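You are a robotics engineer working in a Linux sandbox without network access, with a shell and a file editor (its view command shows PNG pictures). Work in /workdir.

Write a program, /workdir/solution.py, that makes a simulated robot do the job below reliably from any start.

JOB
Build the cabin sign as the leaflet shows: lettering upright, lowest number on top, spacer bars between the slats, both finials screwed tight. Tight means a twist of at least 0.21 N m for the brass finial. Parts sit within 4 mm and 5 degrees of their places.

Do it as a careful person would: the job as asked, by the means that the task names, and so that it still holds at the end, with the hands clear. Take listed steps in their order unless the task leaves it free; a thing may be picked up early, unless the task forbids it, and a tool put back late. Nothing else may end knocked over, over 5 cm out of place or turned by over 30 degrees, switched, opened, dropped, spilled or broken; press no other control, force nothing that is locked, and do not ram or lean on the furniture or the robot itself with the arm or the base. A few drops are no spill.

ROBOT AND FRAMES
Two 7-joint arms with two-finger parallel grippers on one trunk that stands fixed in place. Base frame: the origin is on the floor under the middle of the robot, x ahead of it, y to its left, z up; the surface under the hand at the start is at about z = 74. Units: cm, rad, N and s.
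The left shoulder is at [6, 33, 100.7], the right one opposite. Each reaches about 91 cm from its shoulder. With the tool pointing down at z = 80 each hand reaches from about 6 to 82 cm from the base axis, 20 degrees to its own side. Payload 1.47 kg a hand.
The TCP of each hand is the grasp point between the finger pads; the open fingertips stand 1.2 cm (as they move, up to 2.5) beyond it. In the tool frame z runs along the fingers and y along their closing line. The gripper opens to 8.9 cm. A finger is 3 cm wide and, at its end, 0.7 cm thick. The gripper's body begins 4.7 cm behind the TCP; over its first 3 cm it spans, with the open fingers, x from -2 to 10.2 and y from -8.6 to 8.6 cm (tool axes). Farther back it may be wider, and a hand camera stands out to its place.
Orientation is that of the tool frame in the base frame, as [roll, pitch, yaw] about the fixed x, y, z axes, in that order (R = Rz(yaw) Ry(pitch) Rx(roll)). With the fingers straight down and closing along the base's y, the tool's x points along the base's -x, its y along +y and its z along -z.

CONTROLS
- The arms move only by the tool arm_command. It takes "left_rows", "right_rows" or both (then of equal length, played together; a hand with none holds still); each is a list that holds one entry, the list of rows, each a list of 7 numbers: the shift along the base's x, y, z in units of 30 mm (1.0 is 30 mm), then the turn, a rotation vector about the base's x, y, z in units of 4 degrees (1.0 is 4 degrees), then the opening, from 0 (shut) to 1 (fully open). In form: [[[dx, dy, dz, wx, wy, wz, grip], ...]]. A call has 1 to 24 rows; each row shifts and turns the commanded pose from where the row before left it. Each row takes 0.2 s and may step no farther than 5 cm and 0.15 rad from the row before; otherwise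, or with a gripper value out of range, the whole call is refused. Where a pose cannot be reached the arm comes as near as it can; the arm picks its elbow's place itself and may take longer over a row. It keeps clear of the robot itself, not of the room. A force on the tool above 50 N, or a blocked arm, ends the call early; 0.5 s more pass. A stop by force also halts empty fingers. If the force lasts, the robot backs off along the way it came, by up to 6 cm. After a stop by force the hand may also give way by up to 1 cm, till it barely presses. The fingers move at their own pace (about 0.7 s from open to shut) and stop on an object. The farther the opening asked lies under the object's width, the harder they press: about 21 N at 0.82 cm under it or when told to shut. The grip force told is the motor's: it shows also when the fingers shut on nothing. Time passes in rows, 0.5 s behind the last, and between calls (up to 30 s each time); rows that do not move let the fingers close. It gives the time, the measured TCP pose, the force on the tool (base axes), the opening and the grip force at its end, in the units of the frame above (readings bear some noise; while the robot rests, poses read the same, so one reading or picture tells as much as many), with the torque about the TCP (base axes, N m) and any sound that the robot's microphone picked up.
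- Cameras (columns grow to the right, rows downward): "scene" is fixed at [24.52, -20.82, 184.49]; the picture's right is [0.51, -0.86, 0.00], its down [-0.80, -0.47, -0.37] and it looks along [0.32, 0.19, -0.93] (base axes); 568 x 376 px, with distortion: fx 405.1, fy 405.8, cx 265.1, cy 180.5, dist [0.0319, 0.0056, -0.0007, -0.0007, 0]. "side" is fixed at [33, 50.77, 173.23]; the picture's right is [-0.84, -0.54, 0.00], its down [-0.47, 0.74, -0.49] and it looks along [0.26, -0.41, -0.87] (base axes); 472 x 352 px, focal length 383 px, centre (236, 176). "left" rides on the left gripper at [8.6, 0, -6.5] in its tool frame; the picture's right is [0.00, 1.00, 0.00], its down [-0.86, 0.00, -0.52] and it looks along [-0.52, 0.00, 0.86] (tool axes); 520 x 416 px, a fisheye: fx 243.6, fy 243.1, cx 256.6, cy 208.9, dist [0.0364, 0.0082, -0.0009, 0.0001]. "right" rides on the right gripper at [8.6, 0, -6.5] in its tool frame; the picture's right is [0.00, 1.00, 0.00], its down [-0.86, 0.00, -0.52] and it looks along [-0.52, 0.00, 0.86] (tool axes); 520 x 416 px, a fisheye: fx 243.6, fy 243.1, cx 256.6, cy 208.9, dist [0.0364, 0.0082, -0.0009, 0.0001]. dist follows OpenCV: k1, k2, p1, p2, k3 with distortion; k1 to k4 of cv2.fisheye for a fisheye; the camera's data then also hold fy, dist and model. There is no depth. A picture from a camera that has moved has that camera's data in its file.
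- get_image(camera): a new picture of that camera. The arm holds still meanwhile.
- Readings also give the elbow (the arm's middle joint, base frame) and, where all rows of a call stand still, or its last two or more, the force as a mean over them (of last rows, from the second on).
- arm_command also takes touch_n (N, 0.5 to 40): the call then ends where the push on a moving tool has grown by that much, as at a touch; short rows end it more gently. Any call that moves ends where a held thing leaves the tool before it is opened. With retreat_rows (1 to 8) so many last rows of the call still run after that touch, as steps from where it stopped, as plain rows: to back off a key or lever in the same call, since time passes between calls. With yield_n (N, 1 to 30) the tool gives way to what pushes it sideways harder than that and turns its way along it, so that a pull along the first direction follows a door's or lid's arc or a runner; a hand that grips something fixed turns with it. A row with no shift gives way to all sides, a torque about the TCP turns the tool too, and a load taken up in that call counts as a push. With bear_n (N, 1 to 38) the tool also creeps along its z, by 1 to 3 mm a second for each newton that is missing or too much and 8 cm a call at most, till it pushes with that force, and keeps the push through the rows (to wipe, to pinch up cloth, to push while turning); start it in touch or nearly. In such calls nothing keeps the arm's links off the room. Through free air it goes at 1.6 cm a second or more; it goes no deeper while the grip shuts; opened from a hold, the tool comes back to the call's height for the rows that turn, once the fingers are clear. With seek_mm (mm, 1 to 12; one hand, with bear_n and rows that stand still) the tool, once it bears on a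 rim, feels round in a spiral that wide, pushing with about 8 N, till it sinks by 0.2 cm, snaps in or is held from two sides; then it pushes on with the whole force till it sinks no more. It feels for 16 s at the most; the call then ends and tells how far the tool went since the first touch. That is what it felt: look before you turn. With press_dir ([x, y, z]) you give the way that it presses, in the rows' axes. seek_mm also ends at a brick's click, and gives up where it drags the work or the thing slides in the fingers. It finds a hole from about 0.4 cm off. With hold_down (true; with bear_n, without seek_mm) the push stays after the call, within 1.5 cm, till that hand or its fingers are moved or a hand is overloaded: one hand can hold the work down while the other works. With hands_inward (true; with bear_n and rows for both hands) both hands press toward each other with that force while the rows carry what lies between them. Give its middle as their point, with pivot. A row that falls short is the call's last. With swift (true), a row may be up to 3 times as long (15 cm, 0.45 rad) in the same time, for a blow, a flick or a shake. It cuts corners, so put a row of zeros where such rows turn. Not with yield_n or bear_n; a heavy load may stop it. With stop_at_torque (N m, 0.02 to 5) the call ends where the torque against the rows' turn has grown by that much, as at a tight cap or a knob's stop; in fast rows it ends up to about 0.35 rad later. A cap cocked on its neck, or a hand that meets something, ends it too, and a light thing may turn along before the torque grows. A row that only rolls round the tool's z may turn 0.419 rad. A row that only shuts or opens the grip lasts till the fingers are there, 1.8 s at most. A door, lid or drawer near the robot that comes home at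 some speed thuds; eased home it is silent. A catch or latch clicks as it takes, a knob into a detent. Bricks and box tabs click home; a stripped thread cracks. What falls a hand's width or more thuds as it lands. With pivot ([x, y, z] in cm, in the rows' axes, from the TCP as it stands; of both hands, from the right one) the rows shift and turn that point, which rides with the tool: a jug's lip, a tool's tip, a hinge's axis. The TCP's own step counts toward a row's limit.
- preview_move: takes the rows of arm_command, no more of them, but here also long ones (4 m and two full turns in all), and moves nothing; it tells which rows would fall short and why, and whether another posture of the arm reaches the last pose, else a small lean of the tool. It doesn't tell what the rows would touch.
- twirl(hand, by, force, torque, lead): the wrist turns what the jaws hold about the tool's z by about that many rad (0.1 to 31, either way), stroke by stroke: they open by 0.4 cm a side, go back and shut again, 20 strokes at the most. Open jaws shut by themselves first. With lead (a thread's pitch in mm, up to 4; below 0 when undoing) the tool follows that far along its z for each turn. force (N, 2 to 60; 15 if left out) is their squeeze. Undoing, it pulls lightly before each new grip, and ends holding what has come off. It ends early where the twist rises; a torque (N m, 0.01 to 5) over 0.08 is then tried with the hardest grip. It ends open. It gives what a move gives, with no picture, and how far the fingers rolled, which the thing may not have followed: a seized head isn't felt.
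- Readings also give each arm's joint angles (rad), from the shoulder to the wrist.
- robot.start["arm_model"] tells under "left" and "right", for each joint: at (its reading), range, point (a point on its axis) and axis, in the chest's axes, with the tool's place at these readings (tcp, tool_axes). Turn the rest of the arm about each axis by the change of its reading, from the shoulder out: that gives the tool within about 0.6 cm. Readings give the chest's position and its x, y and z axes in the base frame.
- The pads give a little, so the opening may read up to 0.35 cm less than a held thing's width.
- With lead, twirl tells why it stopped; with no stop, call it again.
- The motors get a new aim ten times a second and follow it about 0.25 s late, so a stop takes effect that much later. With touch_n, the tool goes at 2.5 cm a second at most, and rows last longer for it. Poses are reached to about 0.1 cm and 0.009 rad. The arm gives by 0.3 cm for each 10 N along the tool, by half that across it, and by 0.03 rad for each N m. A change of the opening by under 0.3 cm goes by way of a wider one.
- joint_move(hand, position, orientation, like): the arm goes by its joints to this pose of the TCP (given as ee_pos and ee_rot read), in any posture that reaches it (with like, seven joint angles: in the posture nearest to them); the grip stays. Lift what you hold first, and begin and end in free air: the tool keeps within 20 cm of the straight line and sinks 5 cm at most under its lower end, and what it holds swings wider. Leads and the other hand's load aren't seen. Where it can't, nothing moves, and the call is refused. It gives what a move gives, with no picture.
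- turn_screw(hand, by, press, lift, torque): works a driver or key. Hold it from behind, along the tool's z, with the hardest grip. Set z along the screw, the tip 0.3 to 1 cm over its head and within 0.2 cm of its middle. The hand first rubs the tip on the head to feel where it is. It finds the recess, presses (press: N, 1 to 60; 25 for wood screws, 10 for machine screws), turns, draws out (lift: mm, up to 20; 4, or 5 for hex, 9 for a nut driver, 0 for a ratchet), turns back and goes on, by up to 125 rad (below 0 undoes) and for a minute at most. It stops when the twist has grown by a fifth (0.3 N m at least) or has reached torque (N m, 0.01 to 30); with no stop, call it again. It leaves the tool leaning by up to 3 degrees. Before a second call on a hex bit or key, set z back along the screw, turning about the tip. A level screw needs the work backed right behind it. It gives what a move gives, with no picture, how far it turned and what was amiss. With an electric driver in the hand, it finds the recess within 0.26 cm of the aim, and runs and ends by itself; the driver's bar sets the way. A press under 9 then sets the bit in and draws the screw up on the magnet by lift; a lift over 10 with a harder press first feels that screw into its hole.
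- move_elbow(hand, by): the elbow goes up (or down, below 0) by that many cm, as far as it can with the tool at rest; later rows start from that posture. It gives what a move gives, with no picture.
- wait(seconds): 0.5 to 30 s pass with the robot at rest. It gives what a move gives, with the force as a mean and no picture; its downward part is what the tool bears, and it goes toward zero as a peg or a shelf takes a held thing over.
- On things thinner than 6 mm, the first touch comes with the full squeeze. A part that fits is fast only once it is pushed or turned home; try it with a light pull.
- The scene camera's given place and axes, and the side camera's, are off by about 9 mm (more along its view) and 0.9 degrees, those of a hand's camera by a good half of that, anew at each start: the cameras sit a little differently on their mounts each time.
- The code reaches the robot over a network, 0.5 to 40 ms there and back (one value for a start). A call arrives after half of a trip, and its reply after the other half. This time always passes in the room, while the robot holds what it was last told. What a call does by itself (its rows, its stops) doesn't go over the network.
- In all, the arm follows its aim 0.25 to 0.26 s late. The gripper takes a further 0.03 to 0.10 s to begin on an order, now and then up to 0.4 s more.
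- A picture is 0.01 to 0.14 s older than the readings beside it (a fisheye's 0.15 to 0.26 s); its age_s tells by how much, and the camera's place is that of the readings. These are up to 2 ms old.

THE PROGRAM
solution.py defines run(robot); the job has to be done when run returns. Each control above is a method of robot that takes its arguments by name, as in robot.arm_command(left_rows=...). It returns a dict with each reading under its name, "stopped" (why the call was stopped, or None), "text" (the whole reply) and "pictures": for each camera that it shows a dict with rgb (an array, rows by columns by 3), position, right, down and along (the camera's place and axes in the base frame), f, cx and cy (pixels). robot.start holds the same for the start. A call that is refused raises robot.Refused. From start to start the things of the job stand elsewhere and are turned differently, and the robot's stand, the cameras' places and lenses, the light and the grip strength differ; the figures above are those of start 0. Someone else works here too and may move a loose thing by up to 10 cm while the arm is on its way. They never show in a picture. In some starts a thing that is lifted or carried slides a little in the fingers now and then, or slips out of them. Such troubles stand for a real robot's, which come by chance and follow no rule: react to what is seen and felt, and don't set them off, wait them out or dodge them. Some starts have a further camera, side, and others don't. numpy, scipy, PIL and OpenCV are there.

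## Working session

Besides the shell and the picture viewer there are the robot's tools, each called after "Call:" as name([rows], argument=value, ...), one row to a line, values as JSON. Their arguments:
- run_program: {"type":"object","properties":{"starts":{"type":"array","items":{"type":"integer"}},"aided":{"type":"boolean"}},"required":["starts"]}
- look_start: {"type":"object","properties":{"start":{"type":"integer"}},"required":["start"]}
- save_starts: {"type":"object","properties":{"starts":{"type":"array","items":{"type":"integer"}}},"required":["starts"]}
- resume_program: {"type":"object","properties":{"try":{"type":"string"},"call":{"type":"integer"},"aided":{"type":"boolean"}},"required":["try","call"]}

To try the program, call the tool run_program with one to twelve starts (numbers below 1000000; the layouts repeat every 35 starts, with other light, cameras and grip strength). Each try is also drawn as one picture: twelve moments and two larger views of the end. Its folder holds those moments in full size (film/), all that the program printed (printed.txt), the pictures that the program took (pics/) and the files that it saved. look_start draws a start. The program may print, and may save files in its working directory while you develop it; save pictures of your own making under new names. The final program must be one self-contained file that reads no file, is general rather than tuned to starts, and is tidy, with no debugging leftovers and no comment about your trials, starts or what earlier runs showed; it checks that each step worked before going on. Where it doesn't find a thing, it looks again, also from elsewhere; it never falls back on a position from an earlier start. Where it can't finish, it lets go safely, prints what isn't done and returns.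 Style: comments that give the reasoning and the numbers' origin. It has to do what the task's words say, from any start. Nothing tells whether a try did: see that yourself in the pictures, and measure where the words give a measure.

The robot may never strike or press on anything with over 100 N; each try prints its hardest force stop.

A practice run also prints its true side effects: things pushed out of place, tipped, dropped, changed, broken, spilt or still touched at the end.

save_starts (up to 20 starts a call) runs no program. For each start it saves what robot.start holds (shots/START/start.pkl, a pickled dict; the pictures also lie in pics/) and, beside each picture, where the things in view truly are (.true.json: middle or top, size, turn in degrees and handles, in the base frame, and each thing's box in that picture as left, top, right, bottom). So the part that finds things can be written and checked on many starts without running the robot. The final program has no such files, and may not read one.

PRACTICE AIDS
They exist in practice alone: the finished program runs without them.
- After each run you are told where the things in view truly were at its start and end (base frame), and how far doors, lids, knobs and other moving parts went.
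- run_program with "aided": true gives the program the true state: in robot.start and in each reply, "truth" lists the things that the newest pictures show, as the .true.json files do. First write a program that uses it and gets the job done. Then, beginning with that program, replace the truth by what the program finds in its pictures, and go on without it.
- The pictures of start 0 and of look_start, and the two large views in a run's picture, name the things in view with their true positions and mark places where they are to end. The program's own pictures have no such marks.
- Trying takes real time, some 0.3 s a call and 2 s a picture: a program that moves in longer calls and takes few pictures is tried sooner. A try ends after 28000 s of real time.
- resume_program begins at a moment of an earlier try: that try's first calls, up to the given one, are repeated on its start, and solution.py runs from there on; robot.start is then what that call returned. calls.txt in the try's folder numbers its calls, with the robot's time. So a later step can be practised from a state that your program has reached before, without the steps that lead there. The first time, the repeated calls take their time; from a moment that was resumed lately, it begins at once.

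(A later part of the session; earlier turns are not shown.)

```bash
cd /workdir && ls -la . src dev && wc -l src/*.py && cat src/a_geom.py src/b_kin.py
```

```text
.:
total 76
drwxr-xr-x  9 agent agent  4096 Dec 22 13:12 .
drwxr-xr-x 22 root  root   4096 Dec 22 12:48 ..
drwxr-xr-x  2 agent agent  4096 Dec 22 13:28 dev
drwxr-xr-x  2 agent agent  4096 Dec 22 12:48 pics
drwxr-xr-x 18 agent agent  4096 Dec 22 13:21 runs
drwxr-xr-x 37 agent agent  4096 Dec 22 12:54 shots
-rw-r--r--  1 agent agent 34591 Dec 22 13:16 solution.py
drwxr-xr-x  2 agent agent  4096 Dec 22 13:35 src
drwxr-xr-x  3 agent agent  4096 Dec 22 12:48 start0
drwxr-xr-x  2 agent agent  4096 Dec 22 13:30 tmp

dev:
total 76
drwxr-xr-x 2 agent agent 4096 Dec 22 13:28 .
drwxr-xr-x 9 agent agent 4096 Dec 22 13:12 ..
-rw-r--r-- 1 agent agent 2090 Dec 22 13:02 ba.py
-rw-r--r-- 1 agent agent 1724 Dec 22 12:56 base.py
-rw-r--r-- 1 agent agent 1904 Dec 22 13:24 colours.py
-rw-r--r-- 1 agent agent 2243 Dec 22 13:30 det.py
-rw-r--r-- 1 agent agent 1281 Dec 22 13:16 fake.py
-rw-r--r-- 1 agent agent 4474 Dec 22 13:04 fit0.py
-rw-r--r-- 1 agent agent 2460 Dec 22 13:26 gmm.py
-rw-r--r-- 1 agent agent 1389 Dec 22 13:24 label.py
-rw-r--r-- 1 agent agent  638 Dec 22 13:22 logs.py
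-rw-r--r-- 1 agent agent  756 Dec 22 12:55 mont.py
-rw-r--r-- 1 agent agent 2146 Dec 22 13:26 off.py
-rw-r--r-- 1 agent agent  703 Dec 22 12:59 rec.py
-rw-r--r-- 1 agent agent 1875 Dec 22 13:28 relabel.py
-rw-r--r-- 1 agent agent  749 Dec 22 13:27 show.py
-rw-r--r-- 1 agent agent  465 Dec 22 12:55 truth.py
-rw-r--r-- 1 agent agent 2540 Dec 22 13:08 xarm.py

src:
total 112
drwxr-xr-x 2 agent agent  4096 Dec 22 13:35 .
drwxr-xr-x 9 agent agent  4096 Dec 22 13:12 ..
-rw-r--r-- 1 agent agent  2051 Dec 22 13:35 a_geom.py
-rw-r--r-- 1 agent agent  3472 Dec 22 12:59 b_kin.py
-rw-r--r-- 1 agent agent  9963 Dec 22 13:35 c_shapes.py
-rw-r--r-- 1 agent agent  9230 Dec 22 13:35 d_arm.py
-rw-r--r-- 1 agent agent  7522 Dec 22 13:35 e_cell.py
-rw-r--r-- 1 agent agent  8170 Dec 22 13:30 f_view.py
-rw-r--r-- 1 agent agent  7777 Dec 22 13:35 g_fit.py
-rw-r--r-- 1 agent agent 14260 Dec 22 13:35 h_find.py
-rw-r--r-- 1 agent agent  9478 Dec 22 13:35 i_look.py
-rw-r--r-- 1 agent agent  4201 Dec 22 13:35 j_grasp.py
-rw-r--r-- 1 agent agent 11049 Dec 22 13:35 k_hands.py
   88 src/a_geom.py
   68 src/b_kin.py
  231 src/c_shapes.py
  194 src/d_arm.py
  144 src/e_cell.py
  143 src/f_view.py
  133 src/g_fit.py
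  278 src/h_find.py
  172 src/i_look.py
   81 src/j_grasp.py
  202 src/k_hands.py
 1734 total
import collections
import contextlib
import functools
import heapq
import itertools
import operator

import cv2
import numpy as np
from scipy import ndimage
from scipy.spatial.transform import Rotation

# --------------------------------------------------------------------------------------
# Poses: 4 x 4 matrices, lengths in cm, angles in rad.
# --------------------------------------------------------------------------------------
X, Y, Z = np.eye(3)
DEG = np.pi / 180


def norm(v):
    return np.sqrt(np.einsum("...k,...k->...", v, v))


def unit(v):
    v = np.asarray(v, float)
    return v / np.maximum(norm(v), 1e-12)[..., None]


def wrap(angle, period=2 * np.pi):
    return (angle + period / 2) % period - period / 2


def rot(vector):
    return Rotation.from_rotvec(vector).as_matrix()


def rotvec(matrix):
    return Rotation.from_matrix(matrix).as_rotvec()


def pose(point=(0, 0, 0), turn=np.eye(3)):
    T = np.eye(4)
    T[:3, :3], T[:3, 3] = turn, point
    return T


def inv(T):
    return pose(-T[:3, :3].T @ T[:3, 3], T[:3, :3].T)


def carry(T, points):
    """Points given in the frame T, in the frame that T is given in."""
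    return np.asarray(points, float) @ T[:3, :3].T + T[:3, 3]


def shifted(T, by):
    return pose(T[:3, 3] + by, T[:3, :3])


def axes(z, x):
    """The rotation with this z axis whose x axis is nearest to x."""
    z = unit(z)
    x = unit(x - z * np.dot(x, z))
    return np.column_stack([x, np.cross(z, x), z])


def heading(angle):
    return np.array([np.cos(angle), np.sin(angle), 0.0])


def yaw_of(vector):
    return np.arctan2(vector[1], vector[0])


def apart(A, B):
    """Distance and angle between two poses."""
    return norm(A[:3, 3] - B[:3, 3]), norm(rotvec(A[:3, :3] @ B[:3, :3].T))


def between(A, B, share):
    turn = rot(share * rotvec(B[:3, :3] @ A[:3, :3].T)) @ A[:3, :3]
    return pose(A[:3, 3] + share * (B[:3, 3] - A[:3, 3]), turn)


def skew(v):
    """Cross-product matrices of an array of vectors."""
    return np.cross(np.eye(3), np.asarray(v)[..., None, :])


# --------------------------------------------------------------------------------------
# Kinematics of one arm, from robot.start["arm_model"].
# --------------------------------------------------------------------------------------
class Chain:
    def __init__(self, model, chest):
        self.at = np.array(model["at"])
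        self.low, self.high = np.array(model["range"]).T
        self.points = carry(chest, model["point"])
        self.axes = unit(np.array(model["axis"]) @ chest[:3, :3].T)
        self.tool = chest @ pose(model["tcp"], rot(rotvec(np.array(model["tool_axes"]).T)))
        self.shoulder = self.points[0]
        self.cross = skew(self.axes)

    def forward(self, q):
        """For N postures: the tool poses, and a point on each joint's axis and that axis."""
        change = np.atleast_2d(q) - self.at
        n = len(change)
        R, t = np.tile(np.eye(3), (n, 1, 1)), np.zeros((n, 3))
        points, ways = np.empty((n, 7, 3)), np.empty((n, 7, 3))
        for j, K in enumerate(self.cross):
            points[:, j], ways[:, j] = R @ self.points[j] + t, R @ self.axes[j]
            a = change[:, j, None, None]
            R = R @ (np.eye(3) + np.sin(a) * K + (1 - np.cos(a)) * (K @ K))
            t = points[:, j] - R @ self.points[j]
        T = np.tile(np.eye(4), (n, 1, 1))
        T[:, :3, :3], T[:, :3, 3] = R @ self.tool[:3, :3], R @ self.tool[:3, 3] + t
        return T, points, ways

    def solve(self, goals, seeds=None):
        """Postures for N tool poses, and which of them reach their pose.

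        Joint 3 stays as in the seed (0 by default: elbow on top), which leaves six joints
        for damped Newton steps. Seeded postures are not wrapped, so that they stay on the
        seed's side of the joints' ends."""
        goals = np.reshape(goals, (-1, 4, 4))
        if seeds is None:
            q = np.tile([0.0, 0.2, 0.0, 1.6, 0.0, 1.3, 0.0], (len(goals), 1))
            wrist = goals[:, :3, 3] - 25.0 * goals[:, :3, 2] - self.shoulder
            q[:, 0] = np.arctan2(wrist[:, 1], wrist[:, 0]) * np.sign(self.axes[0, 2])
            T, _, ways = self.forward(q)
            x, wanted = T[:, :3, 0], goals[:, :3, 0]
            q[:, 6] = np.arctan2((np.cross(x, wanted) * ways[:, 6]).sum(1), (x * wanted).sum(1))
        else:
            q = np.array(np.broadcast_to(seeds, (len(goals), 7)))
        lever = 25.0  # cm that weigh as much as a radian: about the length of the hand
        miss = np.full(len(q), np.inf)
        for _ in range(24):
            busy = miss > 0.005
            if not busy.any():
                break
            T, points, ways = self.forward(q[busy])
            turn = rotvec(goals[busy, :3, :3] @ T[:, :3, :3].transpose(0, 2, 1))
            error = np.hstack([goals[busy, :3, 3] - T[:, :3, 3], lever * turn])
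            J = np.concatenate([np.cross(ways, T[:, None, :3, 3] - points), lever * ways], 2)
            J[:, 2] = 0
            miss[busy] = norm(error)
            damping = (0.05 + 0.5 * miss[busy])[:, None, None] * np.eye(7)
            step = np.linalg.solve(J @ J.transpose(0, 2, 1) + damping, J @ error[..., None])
            q[busy] += step[..., 0] / np.maximum(1, np.abs(step).max(1) / 0.6)
        if seeds is None:
            q[:, ::2] = wrap(q[:, ::2])
        return q, miss < 0.05

    def room(self, q):
        """The least distance of any joint from its ends, per posture."""
        return np.minimum(q - self.low, self.high - q).min(-1)
```

```bash
cd /workdir && cat src/c_shapes.py src/d_arm.py
```

```text
# --------------------------------------------------------------------------------------
# The kit. Outer sizes are the kit's; joints and fittings were measured in close pictures.
# --------------------------------------------------------------------------------------
TABLE_Z = 74.0
PLINTH = np.array([34.0, 11.0, 3.6])
SPAN = 12.9  # from the plinth's middle to each mortise, and so to each of the rail's holes
MORTISE = 2.26
POST_WIDTH, POST_HEIGHT = 3.4, 18.2
TENON_WIDTH, TENON_LENGTH = 2.0, 2.2
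STUD_RADIUS, STUD_LENGTH = 0.3, 2.2
GROOVE_WIDTH, GROOVE_DEPTH = 1.34, 1.1
SLAT = np.array([24.3, 1.2, 3.6])
SPACER = np.array([24.3, 1.2, 1.2])
RAIL = np.array([31.0, 4.2, 1.2])
RAIL_HOLE_RADIUS = 0.45
BALL_RADIUS, BALL_HEIGHT, FLANGE_RADIUS = 1.42, 2.78, 1.3
BOARD = np.array([33.0, 19.0, 0.8])
# Each slat's number, and where its text ends. Read from the slat's middle, the number runs from
# -9.3 to -6.25 cm on all of them, and the name begins at -5.4 cm.
SLATS = {"blue": (18, 9.1), "red": (16, 6.9), "black": (14, 5.1), "green": (12, 5.9)}
NUMBER_FROM, NUMBER_TO, NAME_FROM = -9.3, -6.25, -5.4
CORNERS = np.array(list(itertools.product((-1, 1), repeat=3)), float)


class Shape:
    """Boxes (for hiding and colliding) and edges (for fitting to pictures) of one thing."""

    def __init__(self, colour):
        self.colour = colour
        self.boxes, self.samples, self.rods, self.balls = [], [], [], []

    @property
    def half(self):
        return self.boxes[0][1]

    @property
    def long_axis(self):
        return X if self.half[0] > self.half[2] else Z

    def edge(self, a, b, one, other):
        """A straight edge between the faces with these two outward normals."""
        a, b = np.array(a, float), np.array(b, float)
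        count = max(3, int(norm(b - a) / (0.8 if norm(b - a) > 6 else 0.25)))
        for share in np.linspace(0, 1, count + 2)[1:-1]:
            self.samples.append((a + share * (b - a), unit(b - a), one, other))

    def prism(self, outline, bottom, top):
        """The edges of a prism along z. Its outline runs anticlockwise, a hole's clockwise."""
        points = np.array([[x, y, 0.0] for x, y in outline])
        sides = unit(np.cross(np.roll(points, -1, 0) - points, Z))
        for k, (a, b) in enumerate(zip(points, np.roll(points, -1, 0))):
            self.edge(a + top * Z, b + top * Z, sides[k], Z)
            self.edge(a + bottom * Z, b + bottom * Z, sides[k], -Z)
            if np.cross(sides[k - 1], sides[k])[2] > 0.5:
                self.edge(a + bottom * Z, a + top * Z, sides[k - 1], sides[k])

    def block(self, middle, size, colour=None, edges=True):
        middle, half = np.array(middle, float), np.array(size, float) / 2
        self.boxes.append((middle, half, colour or self.colour))
        if edges:
            self.prism(rectangle(middle, half), middle[2] - half[2], middle[2] + half[2])
        return self

    def ring(self, middle, radius, face, hole):
        for angle in np.arange(16) * np.pi / 8:
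            out = heading(angle)
            self.samples.append((middle + radius * out, np.cross(Z, out), face,
                                 -out if hole else out))

    def outline(self, eye):
        """The edge points that face an eye at this place in the shape's frame: their
        places, their edges' directions, and the ways out of the solid."""
        self.samples = np.asarray(self.samples)
        point, along, one, other = self.samples.transpose(1, 0, 2)
        sight = unit(eye - point)
        a, b = (one * sight).sum(1), (other * sight).sum(1)
        keep = np.maximum(a, b) > 0.02
        groups = [(point[keep], along[keep], unit(one + other)[keep])]
        for middle, radius in self.rods:
            out = unit(np.cross(Z, eye - middle)) * [[1], [-1]]
            groups.append((middle + radius * out, np.array([Z, Z]), out))
        for middle, radius in self.balls:
            frame = axes(eye - middle, np.array([0.3, 0.5, 0.1]))
            out = np.array([heading(a) for a in np.arange(32) * np.pi / 16]) @ frame.T
            sine = min(radius / norm(eye - middle), 0.9)
            rim = middle + radius * (np.sqrt(1 - sine ** 2) * out + sine * frame[:, 2])
            groups.append((rim, np.cross(frame[:, 2], out), out))
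        return [np.concatenate(column) for column in zip(*groups)]


def rectangle(middle, half):
    return [(middle[0] + i * half[0], middle[1] + j * half[1])
            for i, j in ((1, 1), (-1, 1), (-1, -1), (1, -1))]


def plinth_shape():
    shape = Shape("wood").block((0, 0, 0), PLINTH)
    for end in (-SPAN, SPAN):
        hole = rectangle((end, 0), (MORTISE / 2, MORTISE / 2))
        shape.prism(hole[::-1], -PLINTH[2] / 2, PLINTH[2] / 2)
    return shape


def post_shape():
    """Origin in the middle of the body, z towards the stud, x out of the groove."""
    w, h, g = POST_WIDTH / 2, POST_HEIGHT / 2, GROOVE_WIDTH / 2
    shape = Shape("wood").block((0, 0, 0), (2 * w, 2 * w, 2 * h), edges=False)
    floor = w - GROOVE_DEPTH
    shape.prism(rectangle((0, 0), (w, w)) + [(w, -g), (floor, -g), (floor, g), (w, g)], -h, h)
    shape.block((0, 0, -h - TENON_LENGTH / 2), (TENON_WIDTH, TENON_WIDTH, TENON_LENGTH))
    shape.block((0, 0, h + STUD_LENGTH / 2), (0.42, 0.42, STUD_LENGTH), "steel", edges=False)
    shape.rods = [((h + z) * Z, STUD_RADIUS) for z in np.linspace(0.3, STUD_LENGTH - 0.3, 6)]
    return shape


def rail_shape():
    shape = Shape("wood").block((0, 0, 0), RAIL)
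    for end, side in itertools.product((-SPAN, SPAN), (-1, 1)):
        shape.ring(end * X + side * RAIL[2] / 2 * Z, RAIL_HOLE_RADIUS, side * Z, hole=True)
    return shape


def finial_shape():
    """Origin in the middle of the ball, the threaded foot towards -z."""
    shape = Shape("brass").block((0, 0, 0), (1.65, 1.65, 1.65), edges=False)
    shape.block((0, 0, 0.5 - BALL_HEIGHT), (1.7, 1.7, 1.0), edges=False)
    shape.balls = [(np.zeros(3), BALL_RADIUS)]
    shape.ring(-BALL_HEIGHT * Z, FLANGE_RADIUS, -Z, hole=False)
    return shape


def slat_board_shape():
    """x towards the block with the two sockets, which is the end far from the robot."""
    shape = Shape("board").block((0, 0, 0), BOARD)
    shape.block((13.2, 0, 1.5), (4.6, 17.0, 2.2), "pine")
    return shape


def spacer_board_shape():
    shape = Shape("board").block((0, 0, 0), BOARD)
    for x in (-11.0, 4.2):
        shape.block((x, 0.5, 0.8), (0.9, 17.0, 0.8), "pine")
    return shape


SHAPES = {"plinth": plinth_shape(), "post": post_shape(), "rail": rail_shape(),
          "finial": finial_shape(), "spacer": Shape("cream").block((0, 0, 0), SPACER),
          "slat board": slat_board_shape(), "spacer board": spacer_board_shape(),
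          **{colour: Shape(colour).block((0, 0, 0), SLAT)
             for colour in SLATS}}


class Boxes:
    """Boxes in the base frame, each a pose and its half sizes."""

    def __init__(self, boxes):
        poses = np.reshape([T for T, _ in boxes], (-1, 4, 4))
        self.half = np.reshape([half for _, half in boxes], (-1, 1, 3))
        self.turn = poses[:, :3, :3]
        self.middle = poses[:, None, :3, 3]

    def distance(self, points):
        """Signed distance from each point to the nearest box."""
        beyond = np.abs((points - self.middle) @ self.turn) - self.half
        outside = np.maximum(beyond, 0)
        distance = np.sqrt(np.einsum("bpk,bpk->bp", outside, outside))
        inside = np.maximum(np.maximum(beyond[..., 0], beyond[..., 1]), beyond[..., 2])
        return (distance + np.minimum(inside, 0)).min(0, initial=99.0)

    def meet(self, eye, ways):
        """How many times its way each ray from the eye goes before it meets a box (slab test)."""
        nearest = np.full(len(ways), 1e3)
        for turn, middle, half in zip(self.turn, self.middle, self.half):
            slowness = 1 / (turn.T @ ways.T + 1e-12)
            mid, spread = ((middle - eye) @ turn).T * slowness, half.T * np.abs(slowness)
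            enter, leave = (mid - spread).max(0), (mid + spread).min(0)
            np.minimum(nearest, enter, out=nearest, where=(enter < leave) & (leave > 0))
        return nearest


def box_between(low, high):
    low, high = np.array(low, float), np.array(high, float)
    return pose((low + high) / 2), np.abs(high - low) / 2


def skin(box, step):
    """Points all over a box's surface, at most this far apart."""
    T, half = box
    ticks = [np.linspace(-1, 1, int(np.ceil(2 * h / step)) + 1) for h in half]
    grid = np.array(list(itertools.product(*ticks)))
    return carry(T, grid[np.abs(grid).max(1) == 1] * half)


@functools.lru_cache(None)
def skin_of(kind, step):
    return np.vstack([skin((pose(middle), half), step) for middle, half, _ in SHAPES[kind].boxes])


class Thing:
    """A part or a board, and where it is believed to be: in the base frame, or in the tool
    frame of the arm that holds it."""

    def __init__(self, kind, T):
        self.kind, self.shape = kind, SHAPES[kind]
        self.local, self.holder = T, None
        self.level = False  # it rests level on the table or on another level thing
        self.sure = False  # it has been seen well enough to plan a hold on it
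        self.built = False  # it sits in its place in the sign

    def __str__(self):
        return f"slat {SLATS[self.kind][0]}" if self.kind in SLATS else self.kind

    @property
    def T(self):
        return self.holder.tool @ self.local if self.holder else self.local

    def pass_to(self, holder):
        self.local = inv(holder.tool) @ self.T if holder else self.T
        if self.holder:
            self.holder.held = None
        if holder:
            holder.held = self
        self.holder, self.level = holder, False

    def boxes(self, T=None):
        T = self.T if T is None else T
        return [(T @ pose(middle), half) for middle, half, _ in self.shape.boxes]

    def skin(self, T=None, step=1.3):
        return carry(self.T if T is None else T, skin_of(self.kind, step))

# --------------------------------------------------------------------------------------
# The hand's bulk, and one arm's plain moves.
# --------------------------------------------------------------------------------------
FULL_GAP = 8.9
FINGER_HALF_WIDTH = 1.5
TIP = 2.45  # fingertips beyond the TCP at openings up to 4 cm


class Trouble(Exception):
    """A step did not go as planned. Whoever catches this looks again and tries anew."""


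class NoWay(Trouble):
    """No way to do a step was found. Nothing has been disturbed."""


@functools.lru_cache(None)
def hand_boxes(gap):
    """The hand as boxes in the tool frame, the six boxes of the fingers first."""
    # The fingers ride on 5.5 cm links: tips 1.2 cm beyond the TCP when open, 2.5 at most.
    tip = np.sqrt(5.5 ** 2 - (3.55 - (FULL_GAP - gap) / 2) ** 2) - 3.0
    g, w = gap / 2, FINGER_HALF_WIDTH
    pieces = [((-w, g, tip - 1.8), (w, g + 0.75, tip)),
              ((-w, g, tip - 4.2), (w, g + 1.35, tip - 1.8)),
              ((-w, g, tip - 5.8), (w, g + 2.1, tip - 4.2)),
              ((-1.3, g + 0.5, tip - 9.8), (1.3, g + 4.3, tip - 5.8))]
    boxes = [box_between(np.multiply(a, (1, side, 1)), np.multiply(b, (1, side, 1)))
             for a, b in pieces for side in (1, -1)]
    camera = rot(-31 * DEG * Y)
    return boxes + [box_between((-2.4, -5.2, -7.0), (2.4, 5.2, -4.7)),
                    box_between((-3.2, -5.2, -10.0), (3.2, 5.2, -7.0)),
                    box_between((-3.8, -5.6, -19.0), (3.8, 5.6, -10.0)),
                    (pose((9.4, 0, -7.9), camera), np.array([1.6, 1.8, 1.5])),
                    (pose((5.8, 0, -10.6), camera), np.array([2.8, 0.7, 0.6]))]


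@functools.lru_cache(None)
def hand_skin(gap):
    """Points on the hand, and the room that each needs: little for fingers, which work
    close to things, more for the body, whose points lie farther apart."""
    groups = [skin(box, 1.0 if k < 6 else 2.2) for k, box in enumerate(hand_boxes(gap))]
    needs = [np.full(len(group), 0.0 if k < 6 else 0.5) for k, group in enumerate(groups)]
    return np.vstack(groups), np.concatenate(needs)


def tenth(value):
    return round(float(value), 1)


class Arm:
    # Radii that hold upper arm, the forearm's two stretches, wrist and flange, with their
    # joints' housings.
    LINK_RADII = np.array([8.5, 8.0, 7.0, 6.5, 5.0])

    def __init__(self, robot, side):
        self.robot, self.side = robot, side
        start = robot.start
        chest = pose(start["chest position"], rot(rotvec(np.array(start["chest axes"]).T)))
        self.chain = Chain(start["arm_model"][side], chest)
        self.bias = np.zeros(3)  # from the pose readings to where the hand camera puts the tool
        self.read(start)
        self.aim = self.tool.copy()  # the commanded pose, from which rows count
        self.grip = 1.0
        self.held = None
        self.camera = Camera(start["pictures"][side])
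        self.settled = True
        self.other = None

    def read(self, reply):
        def value(name):
            return np.array(reply[f"{self.side}_{name}"], float)

        turn = Rotation.from_euler("xyz", value("ee_rot")).as_matrix()
        self.tool = pose(value("ee_pos") + self.bias, turn)
        self.q, self.gap = value("joint angles"), float(value("finger_gap"))
        self.force = value("mean force" if f"{self.side}_mean force" in reply else "contact_force")
        self.moment = value("moment")

    def locate(self, tool):
        """Takes over the tool pose that comes with a picture. The plain readings are up to
        1.5 mm off it, and it is the one that things are measured against."""
        change = tool[:3, 3] - self.tool[:3, 3]
        self.bias, self.aim, self.tool = self.bias + change, shifted(self.aim, change), tool

    def call(self, control, **arguments):
        reply = getattr(self.robot, control)(**arguments)
        self.read(reply)
        self.settled = control == "wait"
        return reply

    def skeleton(self, q):
        """For N postures: the tool poses and the six points that the links run between."""
        T, points, ways = self.chain.forward(q)
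        elbow, wrist = points[:, 3], points[:, 4]
        bend = wrist + ways[:, 4] * ((elbow - wrist) * ways[:, 4]).sum(1)[:, None] * 0.7
        top, flange = (T[:, :3, 3] - back * T[:, :3, 2] for back in (25.0, 20.0))
        return T, np.stack([points[:, 0], elbow, bend, wrist, top, flange], 1)

    def boxes(self, q=None, gap=None):
        """Hand and links as boxes in the base frame, now or in another posture."""
        T, bones = self.skeleton(self.q if q is None else q)
        tool = self.tool if q is None else T[0]
        hand = hand_boxes(tenth(self.gap if gap is None else gap))
        boxes = [(tool @ B, half) for B, half in hand]
        for a, b, r in zip(bones[0], bones[0, 1:], 0.9 * self.LINK_RADII):
            frame = axes(b - a, np.cross(b - a, Z) + 0.01 * tool[:3, 0])
            boxes.append((pose((a + b) / 2, frame), np.array([r, r, norm(b - a) / 2 + 0.7 * r])))
        return boxes

    def clearance(self, postures, obstacles, gap, load=None):
        """The least room around hand, load (points in the tool frame) and links, per posture."""
        points, needs = hand_skin(tenth(gap))
        if load is not None:
            points, needs = np.vstack([points, load]), np.r_[needs, np.zeros(len(load))]
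        share = np.linspace(0.2, 1, 5)[:, None, None]
        needs = np.r_[needs, np.tile(self.LINK_RADII, 5)]
        room = []
        for T, bones in zip(*self.skeleton(postures)):
            links = (bones[:-1] + share * (bones[1:] - bones[:-1])).reshape(-1, 3)
            room.append((obstacles.distance(np.vstack([carry(T, points), links])) - needs).min())
        return np.array(room)

    def rows(self, steps, **options):
        """Plays steps of (shift, rotation vector), 24 to a call. Returns why it stopped."""
        rows = [[*map(float, shift / 3), *map(float, turn / (4 * DEG)), float(self.grip)]
                for shift, turn in steps]
        for first in range(0, len(rows), 24):
            reply = self.call("arm_command", **{f"{self.side}_rows": [rows[first:first + 24]]},
                              **options)
            if reply["stopped"]:
                self.aim = self.tool.copy()
                return reply["stopped"]
        return None

    def line(self, goal, pace=3.0, rest=0, **options):
        """A straight move, pace cm to a row, then so many rows at rest. Returns why it
        stopped early, if it did."""
        shift, turn = goal[:3, 3] - self.aim[:3, 3], rotvec(goal[:3, :3] @ self.aim[:3, :3].T)
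        count = int(np.ceil(max(norm(shift) / pace, norm(turn) / 0.13, 0.1)))
        still = (np.zeros(3), np.zeros(3))
        stopped = self.rows([(shift / count, turn / count)] * count + [still] * rest, **options)
        if not stopped:
            self.aim, self.settled = goal.copy(), rest >= 2
        elif "touch_n" in options:
            # After a touch the commanded pose stays on the line, level with the tool.
            way = unit(shift)
            self.aim = shifted(goal, way * np.dot(self.tool[:3, 3] - goal[:3, 3], way))
        return stopped

    def glide(self, goal, pace=3.0, rest=0):
        """A straight move through free air, which has to arrive."""
        stopped = self.line(goal, pace, rest)
        distance, angle = apart(self.tool, goal)
        if stopped or distance > 0.8 or angle > 0.05:
            self.aim = self.tool.copy()
            raise Trouble(stopped or f"the {self.side} hand fell short of a pose")

    def correct(self, goal):
        """A small move in free air that counts from the measured pose, which takes out the
        millimetre or so by which the arm misses its aim."""
        self.aim = self.tool.copy()
        self.glide(goal, pace=1.0, rest=2)

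    def feel_hold(self):
        if self.held and self.gap < 0.5:  # the thinnest part keeps the fingers 0.85 cm apart
            raise Trouble(f"the {self.held} has slipped out of the fingers")

    def swing(self, q, goal):
        """Goes by the joints to the posture q, in which the tool has the pose goal."""
        try:
            reply = self.call("joint_move", hand=self.side, like=q.tolist(),
                              position=(goal[:3, 3] - self.bias).tolist(),
                              orientation=Rotation.from_matrix(goal[:3, :3]).as_euler("xyz").tolist())
        except self.robot.Refused as refusal:
            raise NoWay(f"a move of the {self.side} arm was refused: {refusal}") from refusal
        self.aim = self.tool.copy() if reply["stopped"] else goal.copy()
        if reply["stopped"]:
            raise Trouble(reply["stopped"])

    def fingers(self, gap):
        """Opens to this gap, or grips with full force at 0."""
        if abs(gap / FULL_GAP - self.grip) > 0.005:
            self.grip = float(np.clip(gap / FULL_GAP, 0, 1))
            self.line(self.aim)

    def settle(self):
        """Pictures are up to 0.26 s old, and the arm creeps on that long after a move."""
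        if not self.settled:
            self.call("wait", seconds=0.5)

    def load(self):
        return self.held.skin(self.held.local) if self.held else None
```

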